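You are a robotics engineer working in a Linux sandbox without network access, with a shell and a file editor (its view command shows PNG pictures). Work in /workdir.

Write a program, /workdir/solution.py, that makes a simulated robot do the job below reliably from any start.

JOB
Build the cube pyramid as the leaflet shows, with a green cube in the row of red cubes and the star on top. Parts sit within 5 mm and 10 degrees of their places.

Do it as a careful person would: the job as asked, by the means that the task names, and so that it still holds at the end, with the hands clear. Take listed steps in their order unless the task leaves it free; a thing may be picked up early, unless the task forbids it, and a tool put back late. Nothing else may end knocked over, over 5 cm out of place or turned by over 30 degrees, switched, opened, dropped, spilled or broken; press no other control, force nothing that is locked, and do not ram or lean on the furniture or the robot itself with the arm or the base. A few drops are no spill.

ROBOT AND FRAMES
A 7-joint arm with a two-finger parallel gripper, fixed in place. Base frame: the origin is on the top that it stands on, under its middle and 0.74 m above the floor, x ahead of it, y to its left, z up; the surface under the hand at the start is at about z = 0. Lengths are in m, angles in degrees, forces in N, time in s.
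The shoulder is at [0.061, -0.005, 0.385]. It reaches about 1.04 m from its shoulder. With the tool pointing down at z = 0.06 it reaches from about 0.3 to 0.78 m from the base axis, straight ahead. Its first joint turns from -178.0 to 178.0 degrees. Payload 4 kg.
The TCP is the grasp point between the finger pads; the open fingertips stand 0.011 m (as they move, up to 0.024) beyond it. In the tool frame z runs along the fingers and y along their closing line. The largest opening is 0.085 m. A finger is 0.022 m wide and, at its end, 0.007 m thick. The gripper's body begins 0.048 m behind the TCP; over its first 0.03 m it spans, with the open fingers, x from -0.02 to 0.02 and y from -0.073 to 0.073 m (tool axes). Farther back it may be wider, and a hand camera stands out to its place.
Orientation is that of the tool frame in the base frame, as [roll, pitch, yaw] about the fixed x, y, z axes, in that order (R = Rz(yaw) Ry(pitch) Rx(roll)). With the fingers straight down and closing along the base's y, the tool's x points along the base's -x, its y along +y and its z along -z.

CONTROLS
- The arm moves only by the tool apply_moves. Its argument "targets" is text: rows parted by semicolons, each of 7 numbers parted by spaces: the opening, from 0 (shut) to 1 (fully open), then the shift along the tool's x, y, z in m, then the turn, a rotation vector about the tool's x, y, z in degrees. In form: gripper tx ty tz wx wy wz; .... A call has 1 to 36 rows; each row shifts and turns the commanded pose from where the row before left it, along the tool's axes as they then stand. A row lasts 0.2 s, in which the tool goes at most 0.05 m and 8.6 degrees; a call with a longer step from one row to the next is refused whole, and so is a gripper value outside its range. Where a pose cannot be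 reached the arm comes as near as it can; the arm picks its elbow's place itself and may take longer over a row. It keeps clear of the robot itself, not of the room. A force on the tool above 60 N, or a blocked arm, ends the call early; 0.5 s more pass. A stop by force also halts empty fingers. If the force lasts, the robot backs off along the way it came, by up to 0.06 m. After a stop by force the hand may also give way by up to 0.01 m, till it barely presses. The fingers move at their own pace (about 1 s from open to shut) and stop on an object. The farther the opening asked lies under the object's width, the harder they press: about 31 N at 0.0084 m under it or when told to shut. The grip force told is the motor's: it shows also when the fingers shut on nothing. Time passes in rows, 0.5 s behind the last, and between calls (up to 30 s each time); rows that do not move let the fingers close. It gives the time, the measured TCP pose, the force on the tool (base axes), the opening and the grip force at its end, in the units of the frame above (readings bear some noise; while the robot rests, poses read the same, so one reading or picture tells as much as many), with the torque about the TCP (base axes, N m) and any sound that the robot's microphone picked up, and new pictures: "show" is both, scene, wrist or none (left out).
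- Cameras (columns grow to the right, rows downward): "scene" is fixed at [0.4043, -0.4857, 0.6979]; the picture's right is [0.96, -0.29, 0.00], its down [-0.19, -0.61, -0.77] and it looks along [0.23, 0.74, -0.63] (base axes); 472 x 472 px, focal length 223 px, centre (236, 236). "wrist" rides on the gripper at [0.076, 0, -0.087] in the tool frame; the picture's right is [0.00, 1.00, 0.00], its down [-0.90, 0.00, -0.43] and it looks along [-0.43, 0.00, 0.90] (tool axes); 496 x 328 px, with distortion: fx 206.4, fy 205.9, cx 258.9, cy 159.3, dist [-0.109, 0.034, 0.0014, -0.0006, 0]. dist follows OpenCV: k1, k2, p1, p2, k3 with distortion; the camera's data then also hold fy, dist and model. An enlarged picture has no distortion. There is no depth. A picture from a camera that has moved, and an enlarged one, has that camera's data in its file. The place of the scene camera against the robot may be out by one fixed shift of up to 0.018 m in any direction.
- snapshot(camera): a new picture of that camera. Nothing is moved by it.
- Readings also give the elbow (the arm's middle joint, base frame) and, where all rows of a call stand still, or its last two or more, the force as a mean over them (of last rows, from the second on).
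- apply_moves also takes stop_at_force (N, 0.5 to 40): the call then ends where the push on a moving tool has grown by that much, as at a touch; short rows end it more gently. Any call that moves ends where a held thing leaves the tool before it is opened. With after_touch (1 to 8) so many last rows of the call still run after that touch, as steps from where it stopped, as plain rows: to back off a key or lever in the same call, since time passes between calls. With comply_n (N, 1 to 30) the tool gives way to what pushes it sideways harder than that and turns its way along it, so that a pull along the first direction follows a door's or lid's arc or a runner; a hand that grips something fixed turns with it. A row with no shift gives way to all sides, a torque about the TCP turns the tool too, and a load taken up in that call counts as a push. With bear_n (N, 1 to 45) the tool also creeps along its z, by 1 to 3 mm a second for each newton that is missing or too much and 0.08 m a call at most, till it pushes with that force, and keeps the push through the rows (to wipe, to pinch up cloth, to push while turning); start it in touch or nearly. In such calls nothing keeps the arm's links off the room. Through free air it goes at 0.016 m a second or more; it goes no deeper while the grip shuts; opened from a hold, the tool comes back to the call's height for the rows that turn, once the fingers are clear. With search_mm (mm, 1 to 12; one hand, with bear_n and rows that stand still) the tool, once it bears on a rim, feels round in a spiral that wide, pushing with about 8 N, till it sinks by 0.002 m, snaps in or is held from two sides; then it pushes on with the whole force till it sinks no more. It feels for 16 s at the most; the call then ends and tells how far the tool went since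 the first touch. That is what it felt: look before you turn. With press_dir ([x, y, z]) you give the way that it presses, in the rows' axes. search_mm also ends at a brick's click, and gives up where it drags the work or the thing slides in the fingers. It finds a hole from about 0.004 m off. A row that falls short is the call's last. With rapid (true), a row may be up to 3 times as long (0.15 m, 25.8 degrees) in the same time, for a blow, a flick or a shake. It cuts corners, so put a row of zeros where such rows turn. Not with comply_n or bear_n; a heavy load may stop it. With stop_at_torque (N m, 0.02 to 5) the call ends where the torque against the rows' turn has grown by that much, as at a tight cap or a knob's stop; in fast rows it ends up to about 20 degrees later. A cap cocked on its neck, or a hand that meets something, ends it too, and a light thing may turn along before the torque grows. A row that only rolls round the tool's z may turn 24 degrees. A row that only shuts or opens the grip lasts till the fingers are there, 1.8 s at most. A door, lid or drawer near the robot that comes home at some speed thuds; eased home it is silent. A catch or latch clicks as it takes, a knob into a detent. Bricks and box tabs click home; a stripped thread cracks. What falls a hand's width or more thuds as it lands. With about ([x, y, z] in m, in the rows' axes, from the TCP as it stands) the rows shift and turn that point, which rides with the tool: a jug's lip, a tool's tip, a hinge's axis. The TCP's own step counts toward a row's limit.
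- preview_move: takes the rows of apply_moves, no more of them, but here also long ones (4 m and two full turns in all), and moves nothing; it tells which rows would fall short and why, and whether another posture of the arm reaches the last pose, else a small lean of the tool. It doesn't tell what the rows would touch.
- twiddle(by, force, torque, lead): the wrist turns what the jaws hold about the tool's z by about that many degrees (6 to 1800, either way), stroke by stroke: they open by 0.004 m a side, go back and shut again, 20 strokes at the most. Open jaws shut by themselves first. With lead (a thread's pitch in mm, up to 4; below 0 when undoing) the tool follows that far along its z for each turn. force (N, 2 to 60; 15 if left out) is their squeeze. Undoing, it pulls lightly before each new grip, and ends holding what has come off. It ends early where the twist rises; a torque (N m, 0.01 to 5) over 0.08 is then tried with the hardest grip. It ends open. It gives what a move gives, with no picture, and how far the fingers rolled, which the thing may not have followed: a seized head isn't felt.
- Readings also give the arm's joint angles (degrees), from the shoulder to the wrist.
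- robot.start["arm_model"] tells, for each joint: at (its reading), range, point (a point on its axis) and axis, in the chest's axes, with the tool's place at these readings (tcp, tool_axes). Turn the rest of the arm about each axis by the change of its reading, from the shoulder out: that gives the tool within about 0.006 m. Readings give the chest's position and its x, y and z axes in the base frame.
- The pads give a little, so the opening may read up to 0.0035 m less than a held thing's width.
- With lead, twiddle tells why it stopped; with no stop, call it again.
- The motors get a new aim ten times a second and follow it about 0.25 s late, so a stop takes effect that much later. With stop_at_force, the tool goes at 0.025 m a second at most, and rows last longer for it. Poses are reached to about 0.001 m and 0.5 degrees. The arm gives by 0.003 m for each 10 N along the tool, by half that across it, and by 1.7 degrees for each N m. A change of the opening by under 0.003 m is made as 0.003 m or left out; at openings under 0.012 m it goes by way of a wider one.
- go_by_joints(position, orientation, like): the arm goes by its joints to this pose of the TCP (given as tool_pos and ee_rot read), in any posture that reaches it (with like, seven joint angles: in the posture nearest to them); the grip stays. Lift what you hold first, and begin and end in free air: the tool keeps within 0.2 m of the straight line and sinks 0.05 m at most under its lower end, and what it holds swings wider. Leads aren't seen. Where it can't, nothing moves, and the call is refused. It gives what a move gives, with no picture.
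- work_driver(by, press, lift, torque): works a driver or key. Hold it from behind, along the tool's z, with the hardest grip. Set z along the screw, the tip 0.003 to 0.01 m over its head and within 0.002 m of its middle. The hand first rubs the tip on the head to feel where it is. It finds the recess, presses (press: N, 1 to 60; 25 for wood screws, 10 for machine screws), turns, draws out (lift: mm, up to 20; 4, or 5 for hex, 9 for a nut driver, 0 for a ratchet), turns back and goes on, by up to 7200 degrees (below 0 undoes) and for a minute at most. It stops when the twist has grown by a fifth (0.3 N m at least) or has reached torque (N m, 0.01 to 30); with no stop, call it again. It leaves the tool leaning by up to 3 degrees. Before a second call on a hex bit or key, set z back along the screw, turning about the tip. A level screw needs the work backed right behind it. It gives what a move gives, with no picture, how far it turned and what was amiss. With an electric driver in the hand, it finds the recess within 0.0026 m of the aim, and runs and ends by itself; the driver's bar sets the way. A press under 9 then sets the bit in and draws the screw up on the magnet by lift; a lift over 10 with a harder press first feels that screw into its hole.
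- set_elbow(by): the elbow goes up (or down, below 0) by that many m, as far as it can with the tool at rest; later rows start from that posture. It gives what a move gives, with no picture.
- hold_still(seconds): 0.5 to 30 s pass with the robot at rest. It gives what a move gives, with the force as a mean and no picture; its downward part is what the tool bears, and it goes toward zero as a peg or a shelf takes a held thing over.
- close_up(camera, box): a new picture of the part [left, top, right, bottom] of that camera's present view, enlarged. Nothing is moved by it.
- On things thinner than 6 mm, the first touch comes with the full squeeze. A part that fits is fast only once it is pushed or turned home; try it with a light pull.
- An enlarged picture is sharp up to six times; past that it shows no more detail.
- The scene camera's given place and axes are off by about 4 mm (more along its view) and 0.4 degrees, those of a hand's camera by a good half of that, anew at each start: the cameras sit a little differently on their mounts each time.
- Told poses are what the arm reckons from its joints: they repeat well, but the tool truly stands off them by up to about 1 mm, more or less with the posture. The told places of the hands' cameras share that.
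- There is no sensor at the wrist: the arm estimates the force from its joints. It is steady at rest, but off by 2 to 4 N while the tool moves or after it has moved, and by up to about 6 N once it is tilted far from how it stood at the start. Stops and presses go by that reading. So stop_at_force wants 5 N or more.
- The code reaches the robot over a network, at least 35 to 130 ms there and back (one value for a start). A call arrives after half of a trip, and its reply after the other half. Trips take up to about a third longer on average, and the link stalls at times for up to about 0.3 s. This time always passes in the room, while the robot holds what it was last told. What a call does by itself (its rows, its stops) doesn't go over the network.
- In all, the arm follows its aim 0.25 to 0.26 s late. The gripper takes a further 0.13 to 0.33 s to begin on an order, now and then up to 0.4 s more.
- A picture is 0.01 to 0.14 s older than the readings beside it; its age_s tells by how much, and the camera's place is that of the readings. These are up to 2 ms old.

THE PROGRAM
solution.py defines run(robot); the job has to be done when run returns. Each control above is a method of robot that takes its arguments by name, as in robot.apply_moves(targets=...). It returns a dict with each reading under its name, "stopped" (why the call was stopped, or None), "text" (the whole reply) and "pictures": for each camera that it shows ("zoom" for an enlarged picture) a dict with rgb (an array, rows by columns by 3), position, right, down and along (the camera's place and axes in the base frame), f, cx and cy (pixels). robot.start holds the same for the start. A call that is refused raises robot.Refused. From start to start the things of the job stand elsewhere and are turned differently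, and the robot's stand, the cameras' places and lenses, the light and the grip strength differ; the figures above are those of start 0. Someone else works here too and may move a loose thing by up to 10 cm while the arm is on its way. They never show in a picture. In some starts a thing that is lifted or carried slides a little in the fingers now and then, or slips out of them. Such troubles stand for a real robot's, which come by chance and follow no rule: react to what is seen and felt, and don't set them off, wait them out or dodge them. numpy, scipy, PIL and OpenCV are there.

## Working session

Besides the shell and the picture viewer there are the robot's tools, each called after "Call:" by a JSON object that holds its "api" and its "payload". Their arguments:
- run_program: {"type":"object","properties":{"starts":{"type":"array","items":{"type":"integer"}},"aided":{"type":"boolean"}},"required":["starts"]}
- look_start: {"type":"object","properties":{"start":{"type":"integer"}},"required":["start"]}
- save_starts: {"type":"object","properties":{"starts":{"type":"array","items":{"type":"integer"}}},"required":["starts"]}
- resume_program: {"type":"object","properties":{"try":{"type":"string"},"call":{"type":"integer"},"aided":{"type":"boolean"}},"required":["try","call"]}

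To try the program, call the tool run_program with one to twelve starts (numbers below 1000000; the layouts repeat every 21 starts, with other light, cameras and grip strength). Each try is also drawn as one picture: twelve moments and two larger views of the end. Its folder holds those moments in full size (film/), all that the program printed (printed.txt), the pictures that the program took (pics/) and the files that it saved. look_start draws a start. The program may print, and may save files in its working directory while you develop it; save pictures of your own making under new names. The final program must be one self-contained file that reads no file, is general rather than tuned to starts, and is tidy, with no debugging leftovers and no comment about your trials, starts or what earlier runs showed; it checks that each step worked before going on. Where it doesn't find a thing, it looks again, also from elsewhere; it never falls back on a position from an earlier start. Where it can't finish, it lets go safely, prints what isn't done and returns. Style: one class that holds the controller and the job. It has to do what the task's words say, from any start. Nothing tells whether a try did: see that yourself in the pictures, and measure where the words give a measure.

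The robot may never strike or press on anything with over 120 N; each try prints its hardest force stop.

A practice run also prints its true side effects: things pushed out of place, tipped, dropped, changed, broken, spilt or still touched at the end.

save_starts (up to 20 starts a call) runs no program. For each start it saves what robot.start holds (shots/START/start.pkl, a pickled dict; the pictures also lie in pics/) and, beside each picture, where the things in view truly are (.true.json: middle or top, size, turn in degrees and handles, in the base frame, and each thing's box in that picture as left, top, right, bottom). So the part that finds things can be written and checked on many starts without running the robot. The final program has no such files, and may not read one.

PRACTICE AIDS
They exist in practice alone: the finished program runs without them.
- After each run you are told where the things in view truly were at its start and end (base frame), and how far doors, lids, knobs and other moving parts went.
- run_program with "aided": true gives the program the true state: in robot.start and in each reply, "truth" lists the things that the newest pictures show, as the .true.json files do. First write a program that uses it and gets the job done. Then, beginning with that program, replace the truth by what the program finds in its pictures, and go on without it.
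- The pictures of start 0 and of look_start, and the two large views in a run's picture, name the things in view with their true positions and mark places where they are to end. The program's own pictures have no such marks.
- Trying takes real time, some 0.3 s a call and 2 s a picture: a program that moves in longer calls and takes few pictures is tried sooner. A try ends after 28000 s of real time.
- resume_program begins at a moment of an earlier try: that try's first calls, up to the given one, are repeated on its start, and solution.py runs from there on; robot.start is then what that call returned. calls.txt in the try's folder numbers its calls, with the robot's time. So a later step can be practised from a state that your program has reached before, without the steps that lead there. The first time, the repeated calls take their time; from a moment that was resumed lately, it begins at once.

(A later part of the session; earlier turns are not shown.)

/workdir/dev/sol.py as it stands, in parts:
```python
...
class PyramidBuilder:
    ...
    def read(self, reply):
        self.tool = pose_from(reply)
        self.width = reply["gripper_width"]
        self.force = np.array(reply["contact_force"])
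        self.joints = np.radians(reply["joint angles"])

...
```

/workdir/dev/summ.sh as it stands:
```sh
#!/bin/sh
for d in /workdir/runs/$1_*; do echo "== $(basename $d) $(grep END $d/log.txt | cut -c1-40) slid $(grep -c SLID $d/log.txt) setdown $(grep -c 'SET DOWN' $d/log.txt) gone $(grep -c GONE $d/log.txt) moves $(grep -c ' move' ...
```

Call:
{"api": "run_program", "payload": {"starts": [21,22,24,25,26,27,28,30,31,32,33]}}

```text
start 21: the program ran to its end; ended at 490 s after 359 calls; force stops 0; side effects: none; picture: runs/025_start21/film.png
truly, at the start (base frame, m): cube middle [0.431, 0.265, 0.018], turned 153.0 degrees; cube middle [0.388, 0.171, 0.018], turned -90.0 degrees; cube middle [0.767, -0.028, 0.018], turned -53.0 degrees; cube middle [0.466, 0.188, 0.018], turned 99.0 degrees; cube middle [0.593, -0.088, 0.018], turned -75.0 degrees; cube middle [0.426, -0.076, 0.018], turned -164.0 degrees; cube middle [0.56, 0.249, 0.018], turned 165.0 degrees; cube middle [0.578, 0.132, 0.018], turned -49.0 degrees; cube middle [0.8, 0.041, 0.018], turned 131.0 degrees; cube middle [0.667, 0.162, 0.018], turned -3.0 degrees; cube middle [0.282, 0.165, 0.018], turned 38.0 degrees; cube middle [0.154, 0.159, 0.018], turned 152.0 degrees; cube middle [0.577, 0.017, 0.018], turned -164.0 degrees; cube middle [0.415, 0.036, 0.018], turned 55.0 degrees; cube middle [0.243, 0.235, 0.018], turned 5.0 degrees; star topper middle [0.776, 0.138, 0.032], turned -159.0 degrees
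truly, at the end (base frame, m): cube middle [0.498, 0.1, 0.054], turned 90.0 degrees; cube middle [0.423, 0.1, 0.054], turned -180.0 degrees; cube middle [0.479, 0.101, 0.162], turned -90.0 degrees; cube middle [0.386, 0.1, 0.054], turned 90.0 degrees; cube middle [0.442, 0.101, 0.162], turned -90.0 degrees; cube middle [0.479, 0.102, 0.09], turned 180.0 degrees; cube middle [0.442, 0.101, 0.09], turned -180.0 degrees; cube middle [0.405, 0.101, 0.09], turned -90.0 degrees; cube middle [0.461, 0.101, 0.198], turned 90.0 degrees; cube middle [0.423, 0.101, 0.126], turned 0.0 degrees; cube middle [0.517, 0.1, 0.09], turned 0.0 degrees; cube middle [0.499, 0.101, 0.126], turned 180.0 degrees; cube middle [0.534, 0.1, 0.054], turned 180.0 degrees; cube middle [0.461, 0.101, 0.054], turned 0.0 degrees; cube middle [0.461, 0.101, 0.126], turned -90.0 degrees; star topper middle [0.461, 0.101, 0.239], turned -180.0 degrees
The pyramid stands, with the star on top.

start 22: the program ran to its end; ended at 477 s after 339 calls; force stops 0; side effects: none; picture: runs/025_start22/film.png
truly, at the start (base frame, m): cube middle [0.148, 0.509, 0.018], turned -61.0 degrees; cube middle [0.217, 0.265, 0.018], turned -31.0 degrees; cube middle [0.762, 0.325, 0.018], turned -174.0 degrees; cube middle [0.602, 0.16, 0.018], turned 86.0 degrees; cube middle [0.504, 0.15, 0.018], turned 62.0 degrees; cube middle [0.345, 0.363, 0.018], turned -11.0 degrees; cube middle [0.81, 0.211, 0.018], turned 6.0 degrees; cube middle [0.651, 0.371, 0.018], turned 7.0 degrees; cube middle [0.392, 0.154, 0.018], turned 90.0 degrees; cube middle [0.521, 0.307, 0.018], turned -91.0 degrees; cube middle [0.411, 0.094, 0.018], turned 169.0 degrees; cube middle [0.27, 0.419, 0.018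], turned -160.0 degrees; cube middle [0.685, 0.141, 0.018], turned -114.0 degrees; cube middle [0.449, 0.341, 0.018], turned 174.0 degrees; cube middle [0.151, 0.271, 0.018], turned 87.0 degrees; star topper middle [0.621, 0.243, 0.032], turned -36.0 degrees
truly, at the end (base frame, m): cube middle [0.442, 0.25, 0.162], turned -179.0 degrees; cube middle [0.534, 0.25, 0.054], turned -90.0 degrees; cube middle [0.48, 0.25, 0.162], turned 180.0 degrees; cube middle [0.422, 0.25, 0.054], turned 90.0 degrees; cube middle [0.385, 0.25, 0.054], turned 0.0 degrees; cube middle [0.517, 0.25, 0.09], turned -90.0 degrees; cube middle [0.441, 0.249, 0.09], turned 0.0 degrees; cube middle [0.46, 0.251, 0.126], turned 0.0 degrees; cube middle [0.479, 0.25, 0.09], turned 0.0 degrees; cube middle [0.46, 0.25, 0.054], turned -180.0 degrees; cube middle [0.423, 0.25, 0.126], turned -180.0 degrees; cube middle [0.498, 0.25, 0.126], turned 90.0 degrees; cube middle [0.498, 0.25, 0.054], turned -90.0 degrees; cube middle [0.404, 0.25, 0.09], turned 90.0 degrees; cube middle [0.46, 0.25, 0.198], turned 0.0 degrees; star topper middle [0.46, 0.25, 0.239], turned 1.0 degrees
The pyramid stands, with the star on top.

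start 24: the program ran to its end; ended at 494 s after 343 calls; force stops 0; side effects: none; picture: runs/025_start24/film.png
truly, at the start (base frame, m): cube middle [0.096, 0.281, 0.018], turned 10.0 degrees; cube middle [0.118, 0.437, 0.018], turned 2.0 degrees; cube middle [0.499, 0.173, 0.018], turned 95.0 degrees; cube middle [0.665, 0.386, 0.018], turned -79.0 degrees; cube middle [0.42, 0.166, 0.018], turned -127.0 degrees; cube middle [0.254, 0.262, 0.018], turned -20.0 degrees; cube middle [0.787, 0.277, 0.018], turned -21.0 degrees; cube middle [0.312, 0.158, 0.018], turned -142.0 degrees; cube middle [0.632, 0.267, 0.018], turned 93.0 degrees; cube middle [0.353, 0.341, 0.018], turned -11.0 degrees; cube middle [0.165, 0.244, 0.018], turned -28.0 degrees; cube middle [-0.008, 0.271, 0.018], turned -67.0 degrees; cube middle [0.479, 0.368, 0.018], turned 36.0 degrees; cube middle [0.341, 0.043, 0.018], turned 54.0 degrees; cube middle [0.236, 0.365, 0.018], turned 28.0 degrees; star topper middle [0.648, 0.136, 0.032], turned -139.0 degrees
truly, at the end (base frame, m): cube middle [0.448, 0.25, 0.054], turned -90.0 degrees; cube middle [0.392, 0.25, 0.162], turned -90.0 degrees; cube middle [0.354, 0.25, 0.09], turned 0.0 degrees; cube middle [0.484, 0.251, 0.054], turned -90.0 degrees; cube middle [0.337, 0.249, 0.054], turned -180.0 degrees; cube middle [0.466, 0.25, 0.09], turned 1.0 degrees; cube middle [0.391, 0.25, 0.09], turned 0.0 degrees; cube middle [0.429, 0.25, 0.09], turned 180.0 degrees; cube middle [0.43, 0.25, 0.162], turned 90.0 degrees; cube middle [0.41, 0.249, 0.054], turned -90.0 degrees; cube middle [0.41, 0.25, 0.198], turned -90.0 degrees; cube middle [0.449, 0.25, 0.126], turned -180.0 degrees; cube middle [0.373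, 0.25, 0.054], turned 0.0 degrees; cube middle [0.411, 0.25, 0.126], turned 90.0 degrees; cube middle [0.373, 0.25, 0.126], turned 0.0 degrees; star topper middle [0.41, 0.251, 0.239], turned -180.0 degrees
The pyramid stands, with the star on top.

start 25: the program ran to its end; ended at 479 s after 337 calls; force stops 0; side effects: none; picture: runs/025_start25/film.png
truly, at the start (base frame, m): cube middle [0.324, 0.319, 0.018], turned -138.0 degrees; cube middle [0.17, 0.225, 0.018], turned -161.0 degrees; cube middle [0.492, 0.128, 0.018], turned -81.0 degrees; cube middle [0.824, 0.184, 0.018], turned -6.0 degrees; cube middle [0.706, 0.498, 0.018], turned -115.0 degrees; cube middle [0.479, 0.332, 0.018], turned 120.0 degrees; cube middle [0.755, 0.256, 0.018], turned -34.0 degrees; cube middle [0.052, 0.437, 0.018], turned -161.0 degrees; cube middle [0.414, 0.337, 0.018], turned 28.0 degrees; cube middle [0.636, 0.347, 0.018], turned -163.0 degrees; cube middle [0.059, 0.342, 0.018], turned 158.0 degrees; cube middle [0.199, 0.374, 0.018], turned 124.0 degrees; cube middle [0.607, 0.117, 0.018], turned 29.0 degrees; cube middle [0.346, 0.136, 0.018], turned 27.0 degrees; cube middle [0.551, 0.274, 0.018], turned -133.0 degrees; star topper middle [0.56, 0.204, 0.032], turned 177.0 degrees
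truly, at the end (base frame, m): cube middle [0.336, 0.249, 0.054], turned 180.0 degrees; cube middle [0.484, 0.25, 0.054], turned -180.0 degrees; cube middle [0.373, 0.25, 0.126], turned -90.0 degrees; cube middle [0.392, 0.25, 0.162], turned 0.0 degrees; cube middle [0.448, 0.25, 0.054], turned -179.0 degrees; cube middle [0.353, 0.25, 0.09], turned 0.0 degrees; cube middle [0.391, 0.25, 0.09], turned -90.0 degrees; cube middle [0.41, 0.249, 0.198], turned 90.0 degrees; cube middle [0.41, 0.249, 0.054], turned -1.0 degrees; cube middle [0.41, 0.25, 0.126], turned 180.0 degrees; cube middle [0.429, 0.25, 0.162], turned 90.0 degrees; cube middle [0.447, 0.25, 0.126], turned 90.0 degrees; cube middle [0.372, 0.249, 0.054], turned 0.0 degrees; cube middle [0.429, 0.249, 0.09], turned 0.0 degrees; cube middle [0.466, 0.25, 0.09], turned 179.0 degrees; star topper middle [0.41, 0.249, 0.239], turned -180.0 degrees
The pyramid stands, with the star on top.

start 26: the program ran to its end; ended at 551 s after 391 calls; force stops 0; side effects: none; picture: runs/025_start26/film.png
truly, at the start (base frame, m): cube middle [0.04, 0.47, 0.018], turned 112.0 degrees; cube middle [0.198, 0.313, 0.018], turned 75.0 degrees; cube middle [0.659, 0.444, 0.018], turned -168.0 degrees; cube middle [0.591, 0.263, 0.018], turned 78.0 degrees; cube middle [0.788, 0.137, 0.018], turned -58.0 degrees; cube middle [-0.041, 0.418, 0.018], turned -148.0 degrees; cube middle [0.79, 0.384, 0.018], turned -119.0 degrees; cube middle [0.501, 0.269, 0.018], turned -146.0 degrees; cube middle [0.555, 0.055, 0.018], turned -114.0 degrees; cube middle [0.423, 0.381, 0.018], turned 114.0 degrees; cube middle [0.329, 0.364, 0.018], turned 3.0 degrees; cube middle [0.013, 0.241, 0.018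], turned -97.0 degrees; cube middle [0.615, 0.125, 0.018], turned -144.0 degrees; cube middle [0.107, 0.362, 0.018], turned -68.0 degrees; cube middle [0.299, 0.18, 0.018], turned -13.0 degrees; star topper middle [0.412, 0.155, 0.032], turned -103.0 degrees
truly, at the end (base frame, m): cube middle [0.398, 0.25, 0.054], turned 0.0 degrees; cube middle [0.286, 0.25, 0.054], turned 0.0 degrees; cube middle [0.379, 0.25, 0.162], turned -180.0 degrees; cube middle [0.322, 0.25, 0.054], turned 90.0 degrees; cube middle [0.341, 0.249, 0.162], turned -90.0 degrees; cube middle [0.361, 0.249, 0.198], turned 90.0 degrees; cube middle [0.341, 0.25, 0.09], turned 180.0 degrees; cube middle [0.304, 0.25, 0.09], turned -180.0 degrees; cube middle [0.323, 0.25, 0.126], turned -90.0 degrees; cube middle [0.379, 0.25, 0.09], turned 90.0 degrees; cube middle [0.36, 0.249, 0.054], turned -90.0 degrees; cube middle [0.398, 0.25, 0.126], turned -180.0 degrees; cube middle [0.434, 0.249, 0.054], turned -180.0 degrees; cube middle [0.416, 0.25, 0.09], turned -180.0 degrees; cube middle [0.361, 0.249, 0.126], turned -90.0 degrees; star topper middle [0.361, 0.25, 0.239], turned 0.0 degrees
The pyramid stands, with the star on top.

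start 27: the program ran to its end; ended at 510 s after 347 calls; force stops 0; side effects: none; picture: runs/025_start27/film.png
truly, at the start (base frame, m): cube middle [0.206, 0.19, 0.018], turned 75.0 degrees; cube middle [0.118, 0.311, 0.018], turned 116.0 degrees; cube middle [0.655, 0.053, 0.018], turned 94.0 degrees; cube middle [0.462, 0.017, 0.018], turned -102.0 degrees; cube middle [0.34, 0.098, 0.018], turned -173.0 degrees; cube middle [0.256, 0.267, 0.018], turned -94.0 degrees; cube middle [0.513, 0.252, 0.018], turned -35.0 degrees; cube middle [0.524, 0.318, 0.018], turned -97.0 degrees; cube middle [0.662, 0.269, 0.018], turned 70.0 degrees; cube middle [0.609, 0.193, 0.018], turned 109.0 degrees; cube middle [0.324, 0.265, 0.018], turned -43.0 degrees; cube middle [0.43, 0.372, 0.018], turned -67.0 degrees; cube middle [0.549, 0.109, 0.018], turned -157.0 degrees; cube middle [0.39, -0.019, 0.018], turned 119.0 degrees; cube middle [0.449, 0.105, 0.018], turned 54.0 degrees; star topper middle [0.762, 0.146, 0.032], turned -7.0 degrees
truly, at the end (base frame, m): cube middle [0.448, 0.2, 0.054], turned 0.0 degrees; cube middle [0.392, 0.2, 0.162], turned 0.0 degrees; cube middle [0.41, 0.201, 0.198], turned 90.0 degrees; cube middle [0.484, 0.2, 0.054], turned -90.0 degrees; cube middle [0.336, 0.2, 0.054], turned 180.0 degrees; cube middle [0.466, 0.2, 0.09], turned 180.0 degrees; cube middle [0.392, 0.2, 0.09], turned -90.0 degrees; cube middle [0.429, 0.2, 0.09], turned -90.0 degrees; cube middle [0.429, 0.2, 0.162], turned 90.0 degrees; cube middle [0.372, 0.201, 0.126], turned 90.0 degrees; cube middle [0.354, 0.2, 0.09], turned 0.0 degrees; cube middle [0.45, 0.201, 0.126], turned -90.0 degrees; cube middle [0.372, 0.2,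 0.054], turned 179.0 degrees; cube middle [0.41, 0.201, 0.126], turned 90.0 degrees; cube middle [0.41, 0.2, 0.054], turned 0.0 degrees; star topper middle [0.41, 0.201, 0.239], turned 0.0 degrees
The pyramid stands, with the star on top.

start 28: the program ran to its end; ended at 544 s after 395 calls; force stops 0; side effects: none; picture: runs/025_start28/film.png
truly, at the start (base frame, m): cube middle [0.266, 0.386, 0.018], turned -37.0 degrees; cube middle [0.439, 0.176, 0.018], turned 105.0 degrees; cube middle [0.792, 0.307, 0.018], turned 121.0 degrees; cube middle [0.674, 0.334, 0.018], turned -63.0 degrees; cube middle [0.564, 0.324, 0.018], turned -6.0 degrees; cube middle [0.076, 0.397, 0.018], turned 89.0 degrees; cube middle [0.721, 0.119, 0.018], turned 75.0 degrees; cube middle [0.065, 0.315, 0.018], turned -99.0 degrees; cube middle [0.335, 0.331, 0.018], turned -79.0 degrees; cube middle [0.702, 0.256, 0.018], turned -82.0 degrees; cube middle [0.188, 0.412, 0.018], turned 116.0 degrees; cube middle [0.416, 0.348, 0.018], turned -16.0 degrees; cube middle [0.766, 0.224, 0.018], turned 145.0 degrees; cube middle [0.436, 0.063, 0.018], turned 7.0 degrees; cube middle [0.264, 0.155, 0.018], turned -119.0 degrees; star topper middle [0.501, 0.316, 0.032], turned -101.0 degrees
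truly, at the end (base frame, m): cube middle [0.492, 0.25, 0.162], turned -90.0 degrees; cube middle [0.472, 0.25, 0.054], turned 0.0 degrees; cube middle [0.473, 0.25, 0.126], turned 90.0 degrees; cube middle [0.584, 0.25, 0.054], turned -90.0 degrees; cube middle [0.435, 0.25, 0.054], turned 0.0 degrees; cube middle [0.51, 0.25, 0.198], turned 0.0 degrees; cube middle [0.491, 0.25, 0.09], turned 90.0 degrees; cube middle [0.529, 0.25, 0.162], turned -180.0 degrees; cube middle [0.51, 0.25, 0.054], turned -90.0 degrees; cube middle [0.454, 0.25, 0.09], turned -90.0 degrees; cube middle [0.511, 0.25, 0.126], turned 0.0 degrees; cube middle [0.548, 0.25, 0.126], turned -90.0 degrees; cube middle [0.548, 0.25, 0.054], turned 90.0 degrees; cube middle [0.529, 0.25, 0.09], turned 0.0 degrees; cube middle [0.566, 0.25, 0.09], turned 180.0 degrees; star topper middle [0.51, 0.25, 0.239], turned 180.0 degrees
Setback: the part slipped out of the fingers.
Setback: the part slipped out of the fingers.
The pyramid stands, with the star on top.

start 30: the program ran to its end; ended at 475 s after 340 calls; force stops 0; side effects: none; picture: runs/025_start30/film.png
truly, at the start (base frame, m): cube middle [0.196, 0.317, 0.018], turned 103.0 degrees; cube middle [0.279, 0.049, 0.018], turned -90.0 degrees; cube middle [0.581, 0.333, 0.018], turned -49.0 degrees; cube middle [0.358, 0.315, 0.018], turned -94.0 degrees; cube middle [0.626, 0.245, 0.018], turned -34.0 degrees; cube middle [0.146, 0.511, 0.018], turned -61.0 degrees; cube middle [0.489, 0.356, 0.018], turned -39.0 degrees; cube middle [0.405, 0.132, 0.018], turned -110.0 degrees; cube middle [0.668, 0.391, 0.018], turned -107.0 degrees; cube middle [0.427, 0.32, 0.018], turned 175.0 degrees;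 cube middle [0.263, 0.354, 0.018], turned -166.0 degrees; cube middle [0.194, 0.233, 0.018], turned -113.0 degrees; cube middle [0.647, 0.174, 0.018], turned 33.0 degrees; cube middle [0.503, 0.185, 0.018], turned 92.0 degrees; cube middle [0.068, 0.321, 0.018], turned 69.0 degrees; star topper middle [0.721, 0.245, 0.032], turned -15.0 degrees
truly, at the end (base frame, m): cube middle [0.484, 0.25, 0.054], turned 0.0 degrees; cube middle [0.448, 0.25, 0.054], turned -90.0 degrees; cube middle [0.372, 0.25, 0.126], turned -90.0 degrees; cube middle [0.336, 0.25, 0.054], turned 180.0 degrees; cube middle [0.372, 0.249, 0.054], turned -90.0 degrees; cube middle [0.41, 0.25, 0.198], turned 90.0 degrees; cube middle [0.391, 0.25, 0.09], turned -90.0 degrees; cube middle [0.429, 0.25, 0.09], turned -90.0 degrees; cube middle [0.41, 0.25, 0.126], turned -180.0 degrees; cube middle [0.41, 0.25, 0.054], turned 90.0 degrees; cube middle [0.466, 0.25, 0.09], turned 90.0 degrees; cube middle [0.448, 0.25, 0.126], turned -180.0 degrees; cube middle [0.392, 0.25, 0.162], turned 0.0 degrees; cube middle [0.354, 0.25, 0.09], turned 0.0 degrees; cube middle [0.429, 0.25, 0.162], turned 0.0 degrees; star topper middle [0.41, 0.249, 0.239], turned 0.0 degrees
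The pyramid stands, with the star on top.

start 31: the program ran to its end; ended at 514 s after 372 calls; force stops 0; side effects: none; picture: runs/025_start31/film.png
truly, at the start (base frame, m): cube middle [0.088, 0.304, 0.018], turned 131.0 degrees; cube middle [0.17, 0.294, 0.018], turned 37.0 degrees; cube middle [0.441, 0.682, 0.018], turned 32.0 degrees; cube middle [0.371, 0.348, 0.018], turned -117.0 degrees; cube middle [0.453, 0.6, 0.018], turned -17.0 degrees; cube middle [0.009, 0.298, 0.018], turned 15.0 degrees; cube middle [0.224, 0.618, 0.018], turned -157.0 degrees; cube middle [0.254, 0.332, 0.018], turned -109.0 degrees; cube middle [0.547, 0.694, 0.018], turned 143.0 degrees; cube middle [0.28, 0.671, 0.018], turned -49.0 degrees; cube middle [0.028, 0.392, 0.018], turned -94.0 degrees; cube middle [0.15, 0.43, 0.018], turned -7.0 degrees; cube middle [0.509, 0.524, 0.018], turned -143.0 degrees; cube middle [0.136, 0.351, 0.018], turned -109.0 degrees; cube middle [0.353, 0.419, 0.018], turned 81.0 degrees; star topper middle [0.3, 0.793, 0.032], turned 1.0 degrees
truly, at the end (base frame, m): cube middle [0.307, 0.519, 0.054], turned 135.0 degrees; cube middle [0.228, 0.44, 0.054], turned -45.0 degrees; cube middle [0.268, 0.48, 0.162], turned 45.0 degrees; cube middle [0.202, 0.414, 0.054], turned -135.0 degrees; cube middle [0.282, 0.494, 0.054], turned -45.0 degrees; cube middle [0.254, 0.466, 0.198], turned -45.0 degrees; cube middle [0.241, 0.453, 0.09], turned 135.0 degrees; cube middle [0.215, 0.427, 0.09], turned -135.0 degrees; cube middle [0.295, 0.507, 0.09], turned 135.0 degrees; cube middle [0.228, 0.44, 0.126], turned -45.0 degrees; cube middle [0.255, 0.467, 0.126], turned -135.0 degrees; cube middle [0.281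, 0.493, 0.126], turned -135.0 degrees; cube middle [0.242, 0.454, 0.162], turned -135.0 degrees; cube middle [0.268, 0.479, 0.09], turned -135.0 degrees; cube middle [0.255, 0.467, 0.054], turned 45.0 degrees; star topper middle [0.254, 0.467, 0.239], turned -135.0 degrees
The pyramid stands, with the star on top.

start 32: the program ran to its end; ended at 493 s after 350 calls; force stops 0; side effects: none; picture: runs/025_start32/film.png
truly, at the start (base frame, m): cube middle [0.781, 0.351, 0.018], turned 144.0 degrees; cube middle [0.729, 0.26, 0.018], turned 23.0 degrees; cube middle [0.473, -0.194, 0.018], turned 146.0 degrees; cube middle [0.511, 0.32, 0.018], turned 71.0 degrees; cube middle [0.269, -0.045, 0.018], turned -46.0 degrees; cube middle [0.879, 0.267, 0.018], turned -175.0 degrees; cube middle [0.373, 0.237, 0.018], turned 94.0 degrees; cube middle [0.599, 0.039, 0.018], turned -162.0 degrees; cube middle [0.448, 0.057, 0.018], turned -109.0 degrees; cube middle [0.451, 0.27, 0.018], turned -20.0 degrees; cube middle [0.649, 0.1, 0.018], turned 156.0 degrees; cube middle [0.714, 0.17, 0.018], turned -78.0 degrees; cube middle [0.325, -0.173, 0.018], turned -163.0 degrees; cube middle [0.604, 0.309, 0.018], turned 22.0 degrees; cube middle [0.6, 0.136, 0.018], turned -120.0 degrees; star topper middle [0.355, 0.091, 0.032], turned 11.0 degrees
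truly, at the end (base frame, m): cube middle [0.471, 0.117, 0.054], turned 135.0 degrees; cube middle [0.55, 0.197, 0.054], turned 45.0 degrees; cube middle [0.523, 0.17, 0.198], turned -135.0 degrees; cube middle [0.575, 0.223, 0.054], turned 45.0 degrees; cube middle [0.497, 0.144, 0.054], turned 46.0 degrees; cube middle [0.511, 0.156, 0.162], turned -135.0 degrees; cube middle [0.537, 0.184, 0.09], turned 135.0 degrees; cube middle [0.55, 0.197, 0.126], turned -136.0 degrees; cube middle [0.51, 0.156, 0.09], turned -135.0 degrees; cube middle [0.563, 0.21, 0.09], turned -45.0 degrees; cube middle [0.484, 0.13, 0.09], turned -135.0 degrees; cube middle [0.497, 0.144, 0.126], turned -45.0 degrees; cube middle [0.537, 0.183, 0.162], turned -45.0 degrees; cube middle [0.523, 0.17, 0.126], turned 45.0 degrees; cube middle [0.523, 0.17, 0.054], turned -45.0 degrees; star topper middle [0.523, 0.17, 0.239], turned 45.0 degrees
The pyramid stands, with the star on top.

start 33: the program ran to its end; ended at 515 s after 366 calls; force stops 0; side effects: none; picture: runs/025_start33/film.png
truly, at the start (base frame, m): cube middle [0.146, 0.284, 0.018], turned 106.0 degrees; cube middle [0.228, 0.31, 0.018], turned 2.0 degrees; cube middle [0.829, 0.347, 0.018], turned 168.0 degrees; cube middle [0.362, 0.09, 0.018], turned -7.0 degrees; cube middle [0.845, 0.272, 0.018], turned -122.0 degrees; cube middle [0.384, 0.154, 0.018], turned -140.0 degrees; cube middle [0.572, 0.387, 0.018], turned 40.0 degrees; cube middle [0.186, 0.215, 0.018], turned -168.0 degrees; cube middle [0.759, 0.269, 0.018], turned 10.0 degrees; cube middle [0.685, 0.102, 0.018], turned 70.0 degrees; cube middle [0.067, 0.371, 0.018], turned -18.0 degrees; cube middle [0.402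, 0.384, 0.018], turned 114.0 degrees; cube middle [0.594, 0.138, 0.018], turned 0.0 degrees; cube middle [0.468, 0.353, 0.018], turned -139.0 degrees; cube middle [0.514, 0.083, 0.018], turned -80.0 degrees; star topper middle [0.647, 0.271, 0.032], turned -55.0 degrees
truly, at the end (base frame, m): cube middle [0.441, 0.25, 0.162], turned 0.0 degrees; cube middle [0.498, 0.25, 0.054], turned -90.0 degrees; cube middle [0.516, 0.25, 0.09], turned -180.0 degrees; cube middle [0.422, 0.25, 0.054], turned -90.0 degrees; cube middle [0.534, 0.25, 0.054], turned 180.0 degrees; cube middle [0.404, 0.25, 0.09], turned -180.0 degrees; cube middle [0.442, 0.25, 0.09], turned 0.0 degrees; cube middle [0.46, 0.25, 0.126], turned 180.0 degrees; cube middle [0.479, 0.25, 0.162], turned 0.0 degrees; cube middle [0.423, 0.25, 0.126], turned 90.0 degrees; cube middle [0.46, 0.25, 0.198], turned -90.0 degrees; cube middle [0.498, 0.25, 0.126], turned 90.0 degrees; cube middle [0.386, 0.25, 0.054], turned 0.0 degrees; cube middle [0.461, 0.25, 0.054], turned -180.0 degrees; cube middle [0.479, 0.25, 0.09], turned -90.0 degrees; star topper middle [0.46, 0.25, 0.239], turned 0.0 degrees
The pyramid stands, with the star on top.
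```

```bash
cd /workdir/dev; ./summ.sh 025; grep -nE "PICK|PLACE|TROUBLE|SET DOWN|REVIEW|reviewed|GONE|NEW|SOUND|SEARCH|MOVED" ../runs/025_start28/log.txt | cut -c1-170 | head -80
```

```text
== 025_start21 [359 490s] END real 501 cpu 35 slid 2 setdown 1 gone 2 moves 232
== 025_start22 [339 477s] END real 497 cpu 36 slid 2 setdown 0 gone 0 moves 218
== 025_start24 [343 494s] END real 472 cpu 25 slid 1 setdown 0 gone 1 moves 220
== 025_start25 [337 479s] END real 482 cpu 25 slid 2 setdown 0 gone 0 moves 214
== 025_start26 [391 551s] END real 557 cpu 27 slid 0 setdown 3 gone 2 moves 252
== 025_start27 [347 510s] END real 510 cpu 40 slid 4 setdown 0 gone 0 moves 224
== 025_start28 [395 544s] END real 543 cpu 30 slid 7 setdown 2 gone 1 moves 249
[346 472s] UNWIND [35.0, 57.9, -14.5, 69.8, 18.9, 58.1, 38.0]
[361 497s] UNWIND [38.1, 60.8, -15.4, 62.8, 19.4, 62.4, 36.8]
[372 516s]   RELEASED NOT SEEN [49.7, -125.1, 31.5] 14.0 tilt 0.0 span 0.25 filled 15
== 025_start30 [340 475s] END real 478 cpu 25 slid 1 setdown 0 gone 0 moves 219
== 025_start31 [372 514s] END real 502 cpu 36 slid 0 setdown 2 gone 0 moves 239
== 025_start32 [350 493s] END real 485 cpu 36 slid 0 setdown 1 gone 0 moves 223
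== 025_start33 [366 515s] END real 492 cpu 26 slid 0 setdown 2 gone 0 moves 233
12:[21 31s]   NEW 13
13:[21 31s]   NEW green@[65.4, 318.1, 18.0] yaw 80.6 tilt 0.0
14:[21 31s]   NEW green@[75.4, 401.2, 18.0] yaw -2.3 tilt 0.0
15:[21 31s] SEARCH missing 1
17:[24 38s]   NEW green@[186.5, 411.0, 18.0] yaw 25.5 tilt 0.0
18:[24 38s] PICK red@[563.2, 322.9, 18.0] yaw 83.7 tilt 0.0 for red cube 1 of row 1
24:[31 51s] PLACE red cube 1 of row 1
45:[46 66s] PICK red@[439.4, 176.7, 18.0] yaw 15.4 tilt 0.0 for red cube 2 of row 1
51:[53 79s] PLACE red cube 2 of row 1
73:[69 98s] PICK red@[674.6, 333.7, 18.0] yaw 26.8 tilt 0.0 for red cube 5 of row 1
79:[76 110s] PLACE red cube 5 of row 1
102:[93 128s] PICK red@[766.9, 223.9, 18.0] yaw 55.2 tilt 0.0 for red cube 4 of row 1
108:[100 139s] PLACE red cube 4 of row 1
129:[115 155s] PICK green@[336.0, 329.0, 18.0] yaw 10.5 tilt 0.0 for green cube 3 of row 1
135:[122 166s] PLACE green cube 3 of row 1
158:[140 185s] PICK green@[701.8, 256.5, 18.0] yaw 8.8 tilt 0.0 for green cube 1 of row 2
164:[147 197s] PLACE green cube 1 of row 2
178:[159 210s] PICK yellow@[721.4, 118.3, 18.0] yaw 74.9 tilt 0.0 for yellow cube 2 of row 2
184:[166 222s] PLACE yellow cube 2 of row 2
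199:[179 237s] PICK green@[436.8, 63.2, 18.0] yaw 8.0 tilt 0.0 for green cube 3 of row 2
205:[186 249s] PLACE green cube 3 of row 2
217:[196 260s] PICK green@[263.2, 155.9, 18.0] yaw 60.5 tilt 0.0 for green cube 4 of row 2
223:[203 271s] PLACE green cube 4 of row 2
236:[214 284s] PICK green@[792.1, 306.9, 18.0] yaw 30.4 tilt 0.0 for green cube 1 of row 3
242:[221 295s] PLACE green cube 1 of row 3
254:[231 306s] PICK green@[186.5, 411.0, 18.0] yaw 25.5 tilt 0.0 for green cube 2 of row 3
260:[238 320s] PLACE green cube 2 of row 3
274:[250 335s] PICK blue@[416.3, 348.7, 18.0] yaw 73.6 tilt 0.0 for blue cube 3 of row 3
280:[257 348s] PLACE blue cube 3 of row 3
294:[269 363s] PICK red@[265.1, 386.2, 18.0] yaw 52.5 tilt 0.0 for red cube 1 of row 4
300:[276 375s] PLACE red cube 1 of row 4
312:[286 386s] PICK green@[64.6, 315.5, 18.0] yaw 79.8 tilt 0.0 for green cube 2 of row 4
318:[293 398s] PLACE green cube 2 of row 4
331:[304 412s] PICK green@[75.7, 397.7, 18.0] yaw -0.9 tilt 0.0 for green cube 1 of row 5
337:[311 424s] PLACE green cube 1 of row 5
349:[321 436s] REVIEW [[-0.3, 0.1]]
351:[325 438s]   reviewed [[0.3, 0.0]]
352:[325 438s] PICK yellow*@[501.3, 315.8, 31.5] yaw 79.1 tilt 0.0 for star
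358:[332 452s] TROUBLE in follow the part slipped out of the fingers
359:[332 452s] SEARCH missing 1
361:[335 454s]   NEW yellow*@[507.5, 368.8, 25.5] yaw 91.7 tilt 83.0
362:[335 454s] REVIEW [[0.3, 0.0]]
364:[339 459s]   reviewed [[-0.4, 0.2]]
365:[339 459s] PICK yellow*@[508.0, 369.9, 25.5] yaw 91.5 tilt 83.0 for None
371:[346 472s] SET DOWN
374:[347 476s] TROUBLE in follow the part slipped out of the fingers
375:[347 476s] SEARCH missing 1
377:[350 478s]   NEW yellow*@[504.7, 406.6, 25.5] yaw 92.7 tilt 83.0
378:[350 478s] REVIEW [[-0.4, 0.2]]
380:[354 483s]   reviewed [[0.1, 0.1]]
381:[354 483s] PICK yellow*@[504.7, 406.6, 25.5] yaw 92.7 tilt 83.0 for None
387:[361 497s] SET DOWN
398:[372 516s]   GONE yellow*@[560.1, 125.1, 31.5] yaw 14.1 tilt 0.0
399:[372 516s]   NEW yellow*@[556.4, 123.5, 31.5] yaw 14.4 tilt 0.0
401:[372 516s] PICK yellow*@[556.4, 123.5, 31.5] yaw 14.4 tilt 0.0 for star
407:[379 528s] PLACE star
```

View /workdir/runs/025_start28/film.png

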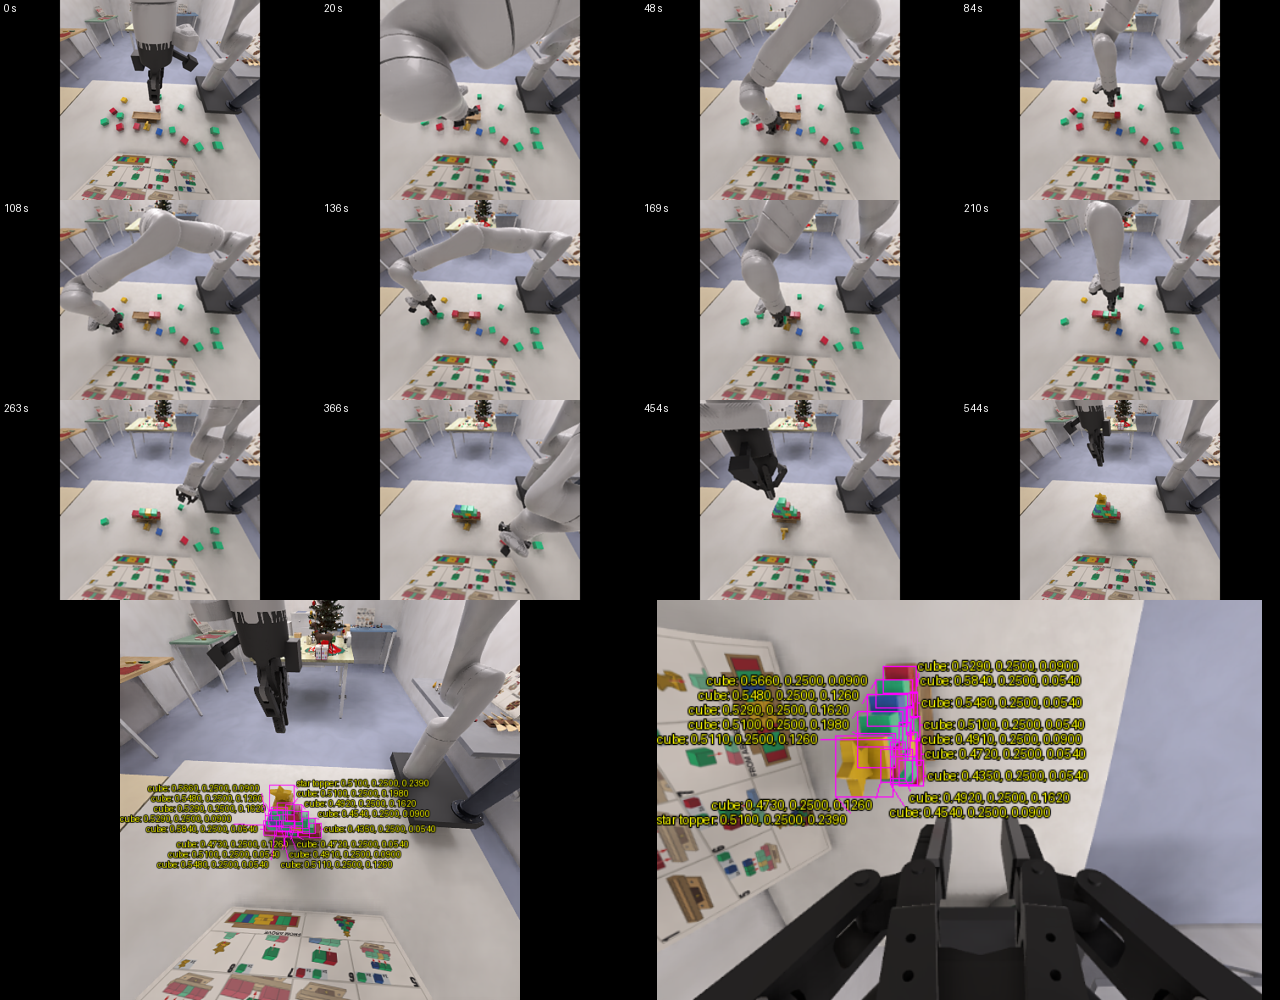

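```bash
cd /workdir/dev; sed -n 352,420p ../runs/025_start28/log.txt | cut -c1-220
```

```text
[325 438s] PICK yellow*@[501.3, 315.8, 31.5] yaw 79.1 tilt 0.0 for star
[327 443s]  move 22  [503.3, 324.9, 129.0] [79.1, -9.9] err [0.3, -0.2, 0.2] j [37, 55, -6, 74, 13, 60, 31] e 628 w 32.8 f [-1.5, 1.3, 1.7]
[329 444s]  move 3  [502.3, 325.0, 128.5] [79.1, -9.9] err [-0.2, -0.5, -0.3] j [37, 55, -6, 74, 13, 60, 31] e 628 w 32.8 f [-2.2, 1.5, 2.4]
[330 448s]  move 16 F [501.8, 317.8, 50.3] [79.1, -10.1] err [0.6, -1.0, -0.5] j [37, 62, -5, 75, 14, 52, 30] e 584 w 32.8 f [-0.7, 1.7, 2.1]
[331 450s]  move 1  [501.8, 317.8, 50.3] [79.1, -10.0] err [0.6, -1.0, -0.5] j [37, 62, -5, 75, 14, 52, 30] e 584 w 12.0 f [-0.7, 1.9, 2.2]
[332 452s] STOPPED stopped in row 6: the held thing left the tool; the commanded pose is now the measured one [0.0, 0.9, 0.0]
[332 452s] TROUBLE in follow the part slipped out of the fingers
[332 452s] SEARCH missing 1
[334 454s]  move 10  [502.1, 325.1, 359.8] [106.3, 11.3] err [-0.3, -0.1, -0.2] j [16, 35, -26, 71, 4, 73, 68] e 731 w 0.0 f [-1.0, 2.1, 0.3]
[335 454s]   NEW yellow*@[507.5, 368.8, 25.5] yaw 91.7 tilt 83.0
[335 454s] REVIEW [[0.3, 0.0]]
[337 459s]  move 18  [511.1, 250.8, 298.1] [0.2, 0.1] err [0.5, 0.6, 0.1] j [31, 33, 4, 82, -3, 65, -26] e 738 w 0.0 f [0.3, 1.0, 2.7]
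[339 459s]   reviewed [[-0.4, 0.2]]
[339 459s] PICK yellow*@[508.0, 369.9, 25.5] yaw 91.5 tilt 83.0 for None
[341 464s]  move 20  [507.6, 378.0, 118.7] [91.5, -5.0] err [-0.2, -0.1, -0.7] j [35, 58, -14, 70, 19, 58, 38] e 610 w 32.0 f [-2.4, 1.2, 0.8]
[343 465s]  move 3  [507.6, 378.0, 118.9] [91.5, -5.0] err [-0.0, -0.2, -0.5] j [35, 58, -14, 70, 19, 58, 38] e 610 w 32.0 f [-2.4, 1.2, 0.8]
[344 469s]  move 16 F [507.6, 373.9, 40.4] [92.0, -5.0] err [-0.1, -0.9, -1.0] j [36, 65, -13, 71, 20, 50, 37] e 565 w 32.0 f [-1.0, 0.1, 2.0]
[345 470s]  move 1  [507.7, 373.8, 41.4] [92.0, -5.0] err [-0.0, -1.0, 0.0] j [36, 65, -13, 71, 20, 50, 37] e 566 w 12.0 f [-1.3, -0.5, 2.3]
[346 472s]  move 6  [507.6, 377.4, 118.8] [92.0, -5.0] err [-0.0, -0.8, -0.6] j [35, 58, -15, 70, 19, 58, 38] e 610 w 12.0 f [-3.9, -0.1, 0.0]
[346 472s] SET DOWN
[346 472s] UNWIND [35.0, 57.9, -14.5, 69.8, 18.9, 58.1, 38.0]
[347 476s] STOPPED stopped in row 11: the held thing left the tool; the commanded pose is now the measured one [-1.9, 2.0, 0.7]
[347 476s] TROUBLE in follow the part slipped out of the fingers
[347 476s] SEARCH missing 1
[349 478s]  move 7  [507.5, 330.3, 360.3] [106.5, 11.4] err [-0.0, 0.1, 0.3] j [16, 36, -28, 69, 6, 73, 67] e 726 w 0.0 f [-1.8, 1.2, 1.3]
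[350 478s]   NEW yellow*@[504.7, 406.6, 25.5] yaw 92.7 tilt 83.0
[350 478s] REVIEW [[-0.4, 0.2]]
[352 483s]  move 18  [509.8, 249.9, 297.9] [0.1, -0.1] err [-0.2, -0.5, -0.1] j [30, 33, 2, 82, -2, 66, -27] e 738 w 0.0 f [-3.2, 0.9, 0.8]
[354 483s]   reviewed [[0.1, 0.1]]
[354 483s] PICK yellow*@[504.7, 406.6, 25.5] yaw 92.7 tilt 83.0 for None
[356 488s]  move 20  [504.4, 414.6, 119.0] [92.6, -4.9] err [0.1, -0.1, -0.4] j [38, 61, -16, 63, 19, 62, 37] e 592 w 32.0 f [-1.7, -0.3, 2.1]
[358 490s]  move 3  [504.3, 415.6, 119.6] [92.6, -4.8] err [-0.1, -0.2, 0.2] j [38, 61, -16, 63, 19, 62, 37] e 592 w 32.0 f [-0.9, 0.2, 0.9]
[359 493s]  move 16 F [504.5, 411.5, 41.3] [92.9, -5.2] err [-0.0, -0.9, -0.1] j [38, 68, -14, 64, 21, 55, 36] e 547 w 32.0 f [-0.6, 1.7, 1.4]
[360 495s]  move 1  [504.5, 411.5, 41.3] [92.9, -5.2] err [-0.0, -0.9, -0.1] j [38, 68, -14, 64, 21, 55, 36] e 547 w 12.0 f [-0.6, 1.6, 1.5]
[361 497s]  move 6  [504.4, 415.3, 119.4] [92.9, -5.2] err [0.0, -0.5, 0.0] j [38, 61, -15, 63, 19, 62, 37] e 591 w 12.0 f [-0.8, 0.1, -0.5]
[361 497s] SET DOWN
[361 497s] UNWIND [38.1, 60.8, -15.4, 62.8, 19.4, 62.4, 36.8]
[362 500s]  move 11  [503.7, 415.9, 379.6] [92.9, -5.2] err [-0.7, 0.4, -0.4] j [40, 49, -17, 37, 16, 98, 43] e 661 w 12.0 f [-1.3, 0.5, -0.9]
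[363 504s]   unwound [23.5, 14.1, -6.9, 94.3, 1.9, 71.5, -1.7] time: 503.8 tool_pos: [0.4094, 0.1942, 0.3854] ee_rot: [179.9, -0.2, 29.1] contact_force: [-2.0, 0.8, 1.2] ft_torque: [-0.01, -0.19, 0.01] gripper_width: 0.0
[365 508s]  move 12  [530.0, 117.6, 127.1] [14.2, 49.7] err [-1.2, -0.3, -1.2] j [15, 55, 2, 143, 2, -68, -2] e 627 w 12.0 f [-2.0, 1.6, 0.5]
[366 508s]   grip [-2.5, 0.0, 16.1] change [0.0, 0.0, 0.0] [0. 0. 0.] share 0.93 28 free [-3.0, 0.1, 17.1] 0.2 
[367 508s]   grip [-2.5, 0.1, 16.8] change [-0.1, 0.1, 0.7] [ 0. -0.  0.] share 0.94 30 free [-3.0, 0.1, 17.2] 0.4 
[368 509s]  move 3  [530.1, 117.9, 128.7] [14.2, 49.7] err [-0.6, 0.0, -0.1] j [15, 54, 2, 143, 2, -67, -2] e 629 w 12.0 f [-2.3, 1.1, -0.1]
[369 513s]  move 18 F [566.1, 126.4, 50.9] [13.7, 50.2] err [0.1, -0.3, 0.1] j [16, 68, 2, 132, 0, -70, -2] e 545 w 12.0 f [-1.6, -1.1, 1.6]
[370 514s]  move 1  [566.1, 126.4, 50.9] [13.7, 50.2] err [0.1, -0.3, 0.1] j [16, 68, 2, 132, 0, -70, -2] e 546 w 26.4 f [-2.1, 0.2, 0.7]
[371 516s]  move 6  [530.2, 118.2, 128.8] [13.7, 50.2] err [-0.5, 0.3, -0.0] j [16, 55, 2, 143, 0, -68, -1] e 626 w 26.4 f [-0.1, 3.0, -1.7]
[372 516s]   GONE yellow*@[560.1, 125.1, 31.5] yaw 14.1 tilt 0.0
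[372 516s]   NEW yellow*@[556.4, 123.5, 31.5] yaw 14.4 tilt 0.0
[372 516s]   RELEASED NOT SEEN [49.7, -125.1, 31.5] 14.0 tilt 0.0 span 0.25 filled 15
[372 516s] PICK yellow*@[556.4, 123.5, 31.5] yaw 14.4 tilt 0.0 for star
[374 520s]  move 11  [556.0, 123.1, 128.5] [14.3, 0.1] err [-0.4, -0.4, 0.5] j [13, 46, -2, 93, 2, 41, -1] e 675 w 32.4 f [-2.6, 0.5, 1.3]
[376 521s]  move 3  [556.0, 124.1, 127.6] [13.3, 0.1] err [-0.3, 0.1, -0.4] j [13, 46, -2, 93, 2, 41, -2] e 675 w 32.4 f [-2.7, -0.3, 0.5]
[377 525s]  move 16 F [556.0, 124.4, 49.4] [13.3, 0.1] err [-0.3, 0.4, -0.6] j [13, 55, -1, 93, 2, 32, -2] e 626 w 32.4 f [-2.7, -0.2, 0.7]
[378 527s]  move 1  [555.9, 124.4, 49.4] [13.3, 0.1] err [-0.4, 0.4, -0.6] j [13, 55, -1, 93, 2, 32, -2] e 626 w 12.0 f [-2.8, -0.1, 0.6]
[379 528s]  move 6  [556.4, 124.6, 127.1] [13.3, 0.1] err [0.1, 0.6, -0.9] j [13, 47, -2, 92, 2, 41, -2] e 674 w 12.0 f [-1.7, 0.9, 1.0]
[379 528s] PLACE star
[381 531s]  move 9  [510.4, 190.5, 280.7] [0.1, -0.1] err [0.3, 0.3, 0.3] j [24, 31, 2, 89, -1, 60, -22] e 746 w 12.0 f [-0.1, 3.2, -1.5]
[382 531s]   grip [-0.0, 0.2, 25.9] change [-0.3, 0.2, 8.0] [-0.3 -3.2 -0. ] share 0.96 66 free [-0.0, 0.2, 25.9] 0.0 SLID
[383 533s]  move 5  [509.1, 250.3, 288.8] [-0.1, 3.2] err [0.1, -0.0, 0.4] j [31, 31, 2, 86, 0, 60, -29] e 744 w 12.0 f [-0.8, -0.5, 0.4]
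[384 533s]   grip [-0.0, 0.2, 26.0] change [-0.0, -0.0, 0.1] [-0. -0. -0.] share 0.97 66 free [-0.0, 0.1, 26.0] 0.1 SLID
[385 535s]  move 7 F [509.2, 250.4, 275.6] [-0.1, 3.2] err [0.1, 0.1, -0.7] j [31, 32, 2, 87, 0, 58, -30] e 740 w 12.0 f [-1.2, 0.0, 3.1]
[385 535s]   lower ok to 11.0 at [0.2, 0.1, 10.1] in stand [0.3, 0.2, 249.6] f [-1.2, 0.0, 3.1] [0.05, -0.11, 0.18]
[386 535s]   grip [-0.0, 0.2, 26.0] change [0.0, -0.0, -0.0] [0. 0. 0.] share 0.97 66 free [0.0, 0.1, 26.0] 0.1 SLID
[387 536s]  move 3  [508.2, 250.3, 275.7] [-0.1, 3.2] err [-0.2, 0.0, -0.8] j [31, 32, 2, 88, 0, 57, -30] e 741 w 12.0 f [-0.9, 0.9, 3.0]
[388 537s]  move 4 F [508.1, 250.4, 269.7] [-0.1, 3.1] err [-0.2, 0.1, -0.1] j [31, 33, 2, 88, 0, 56, -30] e 739 w 12.0 f [-0.9, -0.6, 2.8]
[388 537s]   lower ok to 4.0 at [-0.3, 0.1, 4.2] in stand [-0.9, 0.2, 243.7] f [-0.9, -0.6, 2.8] [0.12, -0.07, 0.09]
[389 538s]  move 3 F [508.7, 249.6, 264.5] [-0.1, 3.2] err [0.4, -0.7, -0.1] j [31, 33, 2, 88, 0, 56, -29] e 738 w 12.0 f [0.2, 0.1, 1.8]
[389 538s]   lower ok to -1.0 at [-0.3, -0.7, -1.0] in stand [-0.2, -0.6, 238.5] f [0.2, 0.1, 1.8] [-0.1, 0.04, 0.07]
[390 540s]  move 1  [508.7, 249.6, 264.5] [-0.1, 3.2] err [0.4, -0.7, -0.1] j [31, 33, 2, 88, 0, 56, -29] e 738 w 26.4 f [0.2, 0.2, 1.8]
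```

```bash
cd /workdir/dev; cat > lint.py <<'EOF'
import ast,re,collections
src=open('/workdir/dev/sol.py').read()
t=ast.parse(src)
loads=collections.Counter()
for n in ast.walk(t):
    if isinstance(n,ast.Name) and isinstance(n.ctx,ast.Load): loads[n.id]+=1
    if isinstance(n,ast.Attribute) and isinstance(n.ctx,ast.Load): loads['.'+n.attr]+=1
for n in t.body:
    if isinstance(n,ast.FunctionDef) and not loads[n.name]: print('unused fn',n.name)
    if isinstance(n,ast.Assign):
        for m in ast.walk(n):
            if isinstance(m,ast.Name) and isinstance(m.ctx,ast.Store) and not loads[m.id]: print('unused const',m.id)
    if isinstance(n,(ast.Import,ast.ImportFrom)):
        for a in n.names:
            if not loads[a.asname or a.name]: print('unused import',a.name)
    if isinstance(n,ast.ClassDef):
        for m in n.body:
            if isinstance(m,ast.FunctionDef) and not loads['.'+m.name]: print('unused method',m.name)
for f in ast.walk(t):
    if isinstance(f,ast.FunctionDef):
        st={m.id for m in ast.walk(f) if isinstance(m,ast.Name) and isinstance(m.ctx,ast.Store)}|{a.arg for a in f.args.args}
        ld={m.id for m in ast.walk(f) if isinstance(m,ast.Name) and isinstance(m.ctx,ast.Load)}
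        if st-ld-{'_'}: print(f.name,'unused',st-ld-{'_'})
for n in ast.walk(t):
    if isinstance(n,ast.Attribute) and isinstance(n.ctx,ast.Store) and not loads['.'+n.attr]: print('unused attr',n.attr)
    if isinstance(n,ast.Call) and getattr(n.func,'id','') in('Record','make_shape'):
        for k in n.keywords:
            if k.arg and not loads['.'+k.arg]: print('unused field',k.arg)
L=src.split('\n')
print(len(L),'lines; >120:',[(i+1,len(l)) for i,l in enumerate(L) if len(l)>120], '>110:',sum(len(l)>110 for l in L))
print([l for l in L if '#' in l])
EOF
python3 lint.py; python3 --version
```

```text
unused method __init__
unused fn run
blobs unused {'count'}
1613 lines; >120: [] >110: 19
["# The leaflet's rows, from the bottom up and from left to right as seen from the front.", "# Coloured spots of the leaflet's print: colour, way right of its middle, way up from its foot.", "# Ways to grip: the TCP's shift from the part's middle along the tool's axes, and the spare opening.", '# Where a close fit is tried, jam after jam: ahead of the hand and to its left, in mm. The rounded', "# edge of the star's base makes it look a little farther from the camera than it is.", '# How far a pose may be off, along and about its own axes.', '# Geometry', '# Pictures', '# Arm and plans', '    # Moving', '    # Seeing', '    # Getting to know the room', '    # Planning', '    # Handling', '    # The job']
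Python 3.13.15
```

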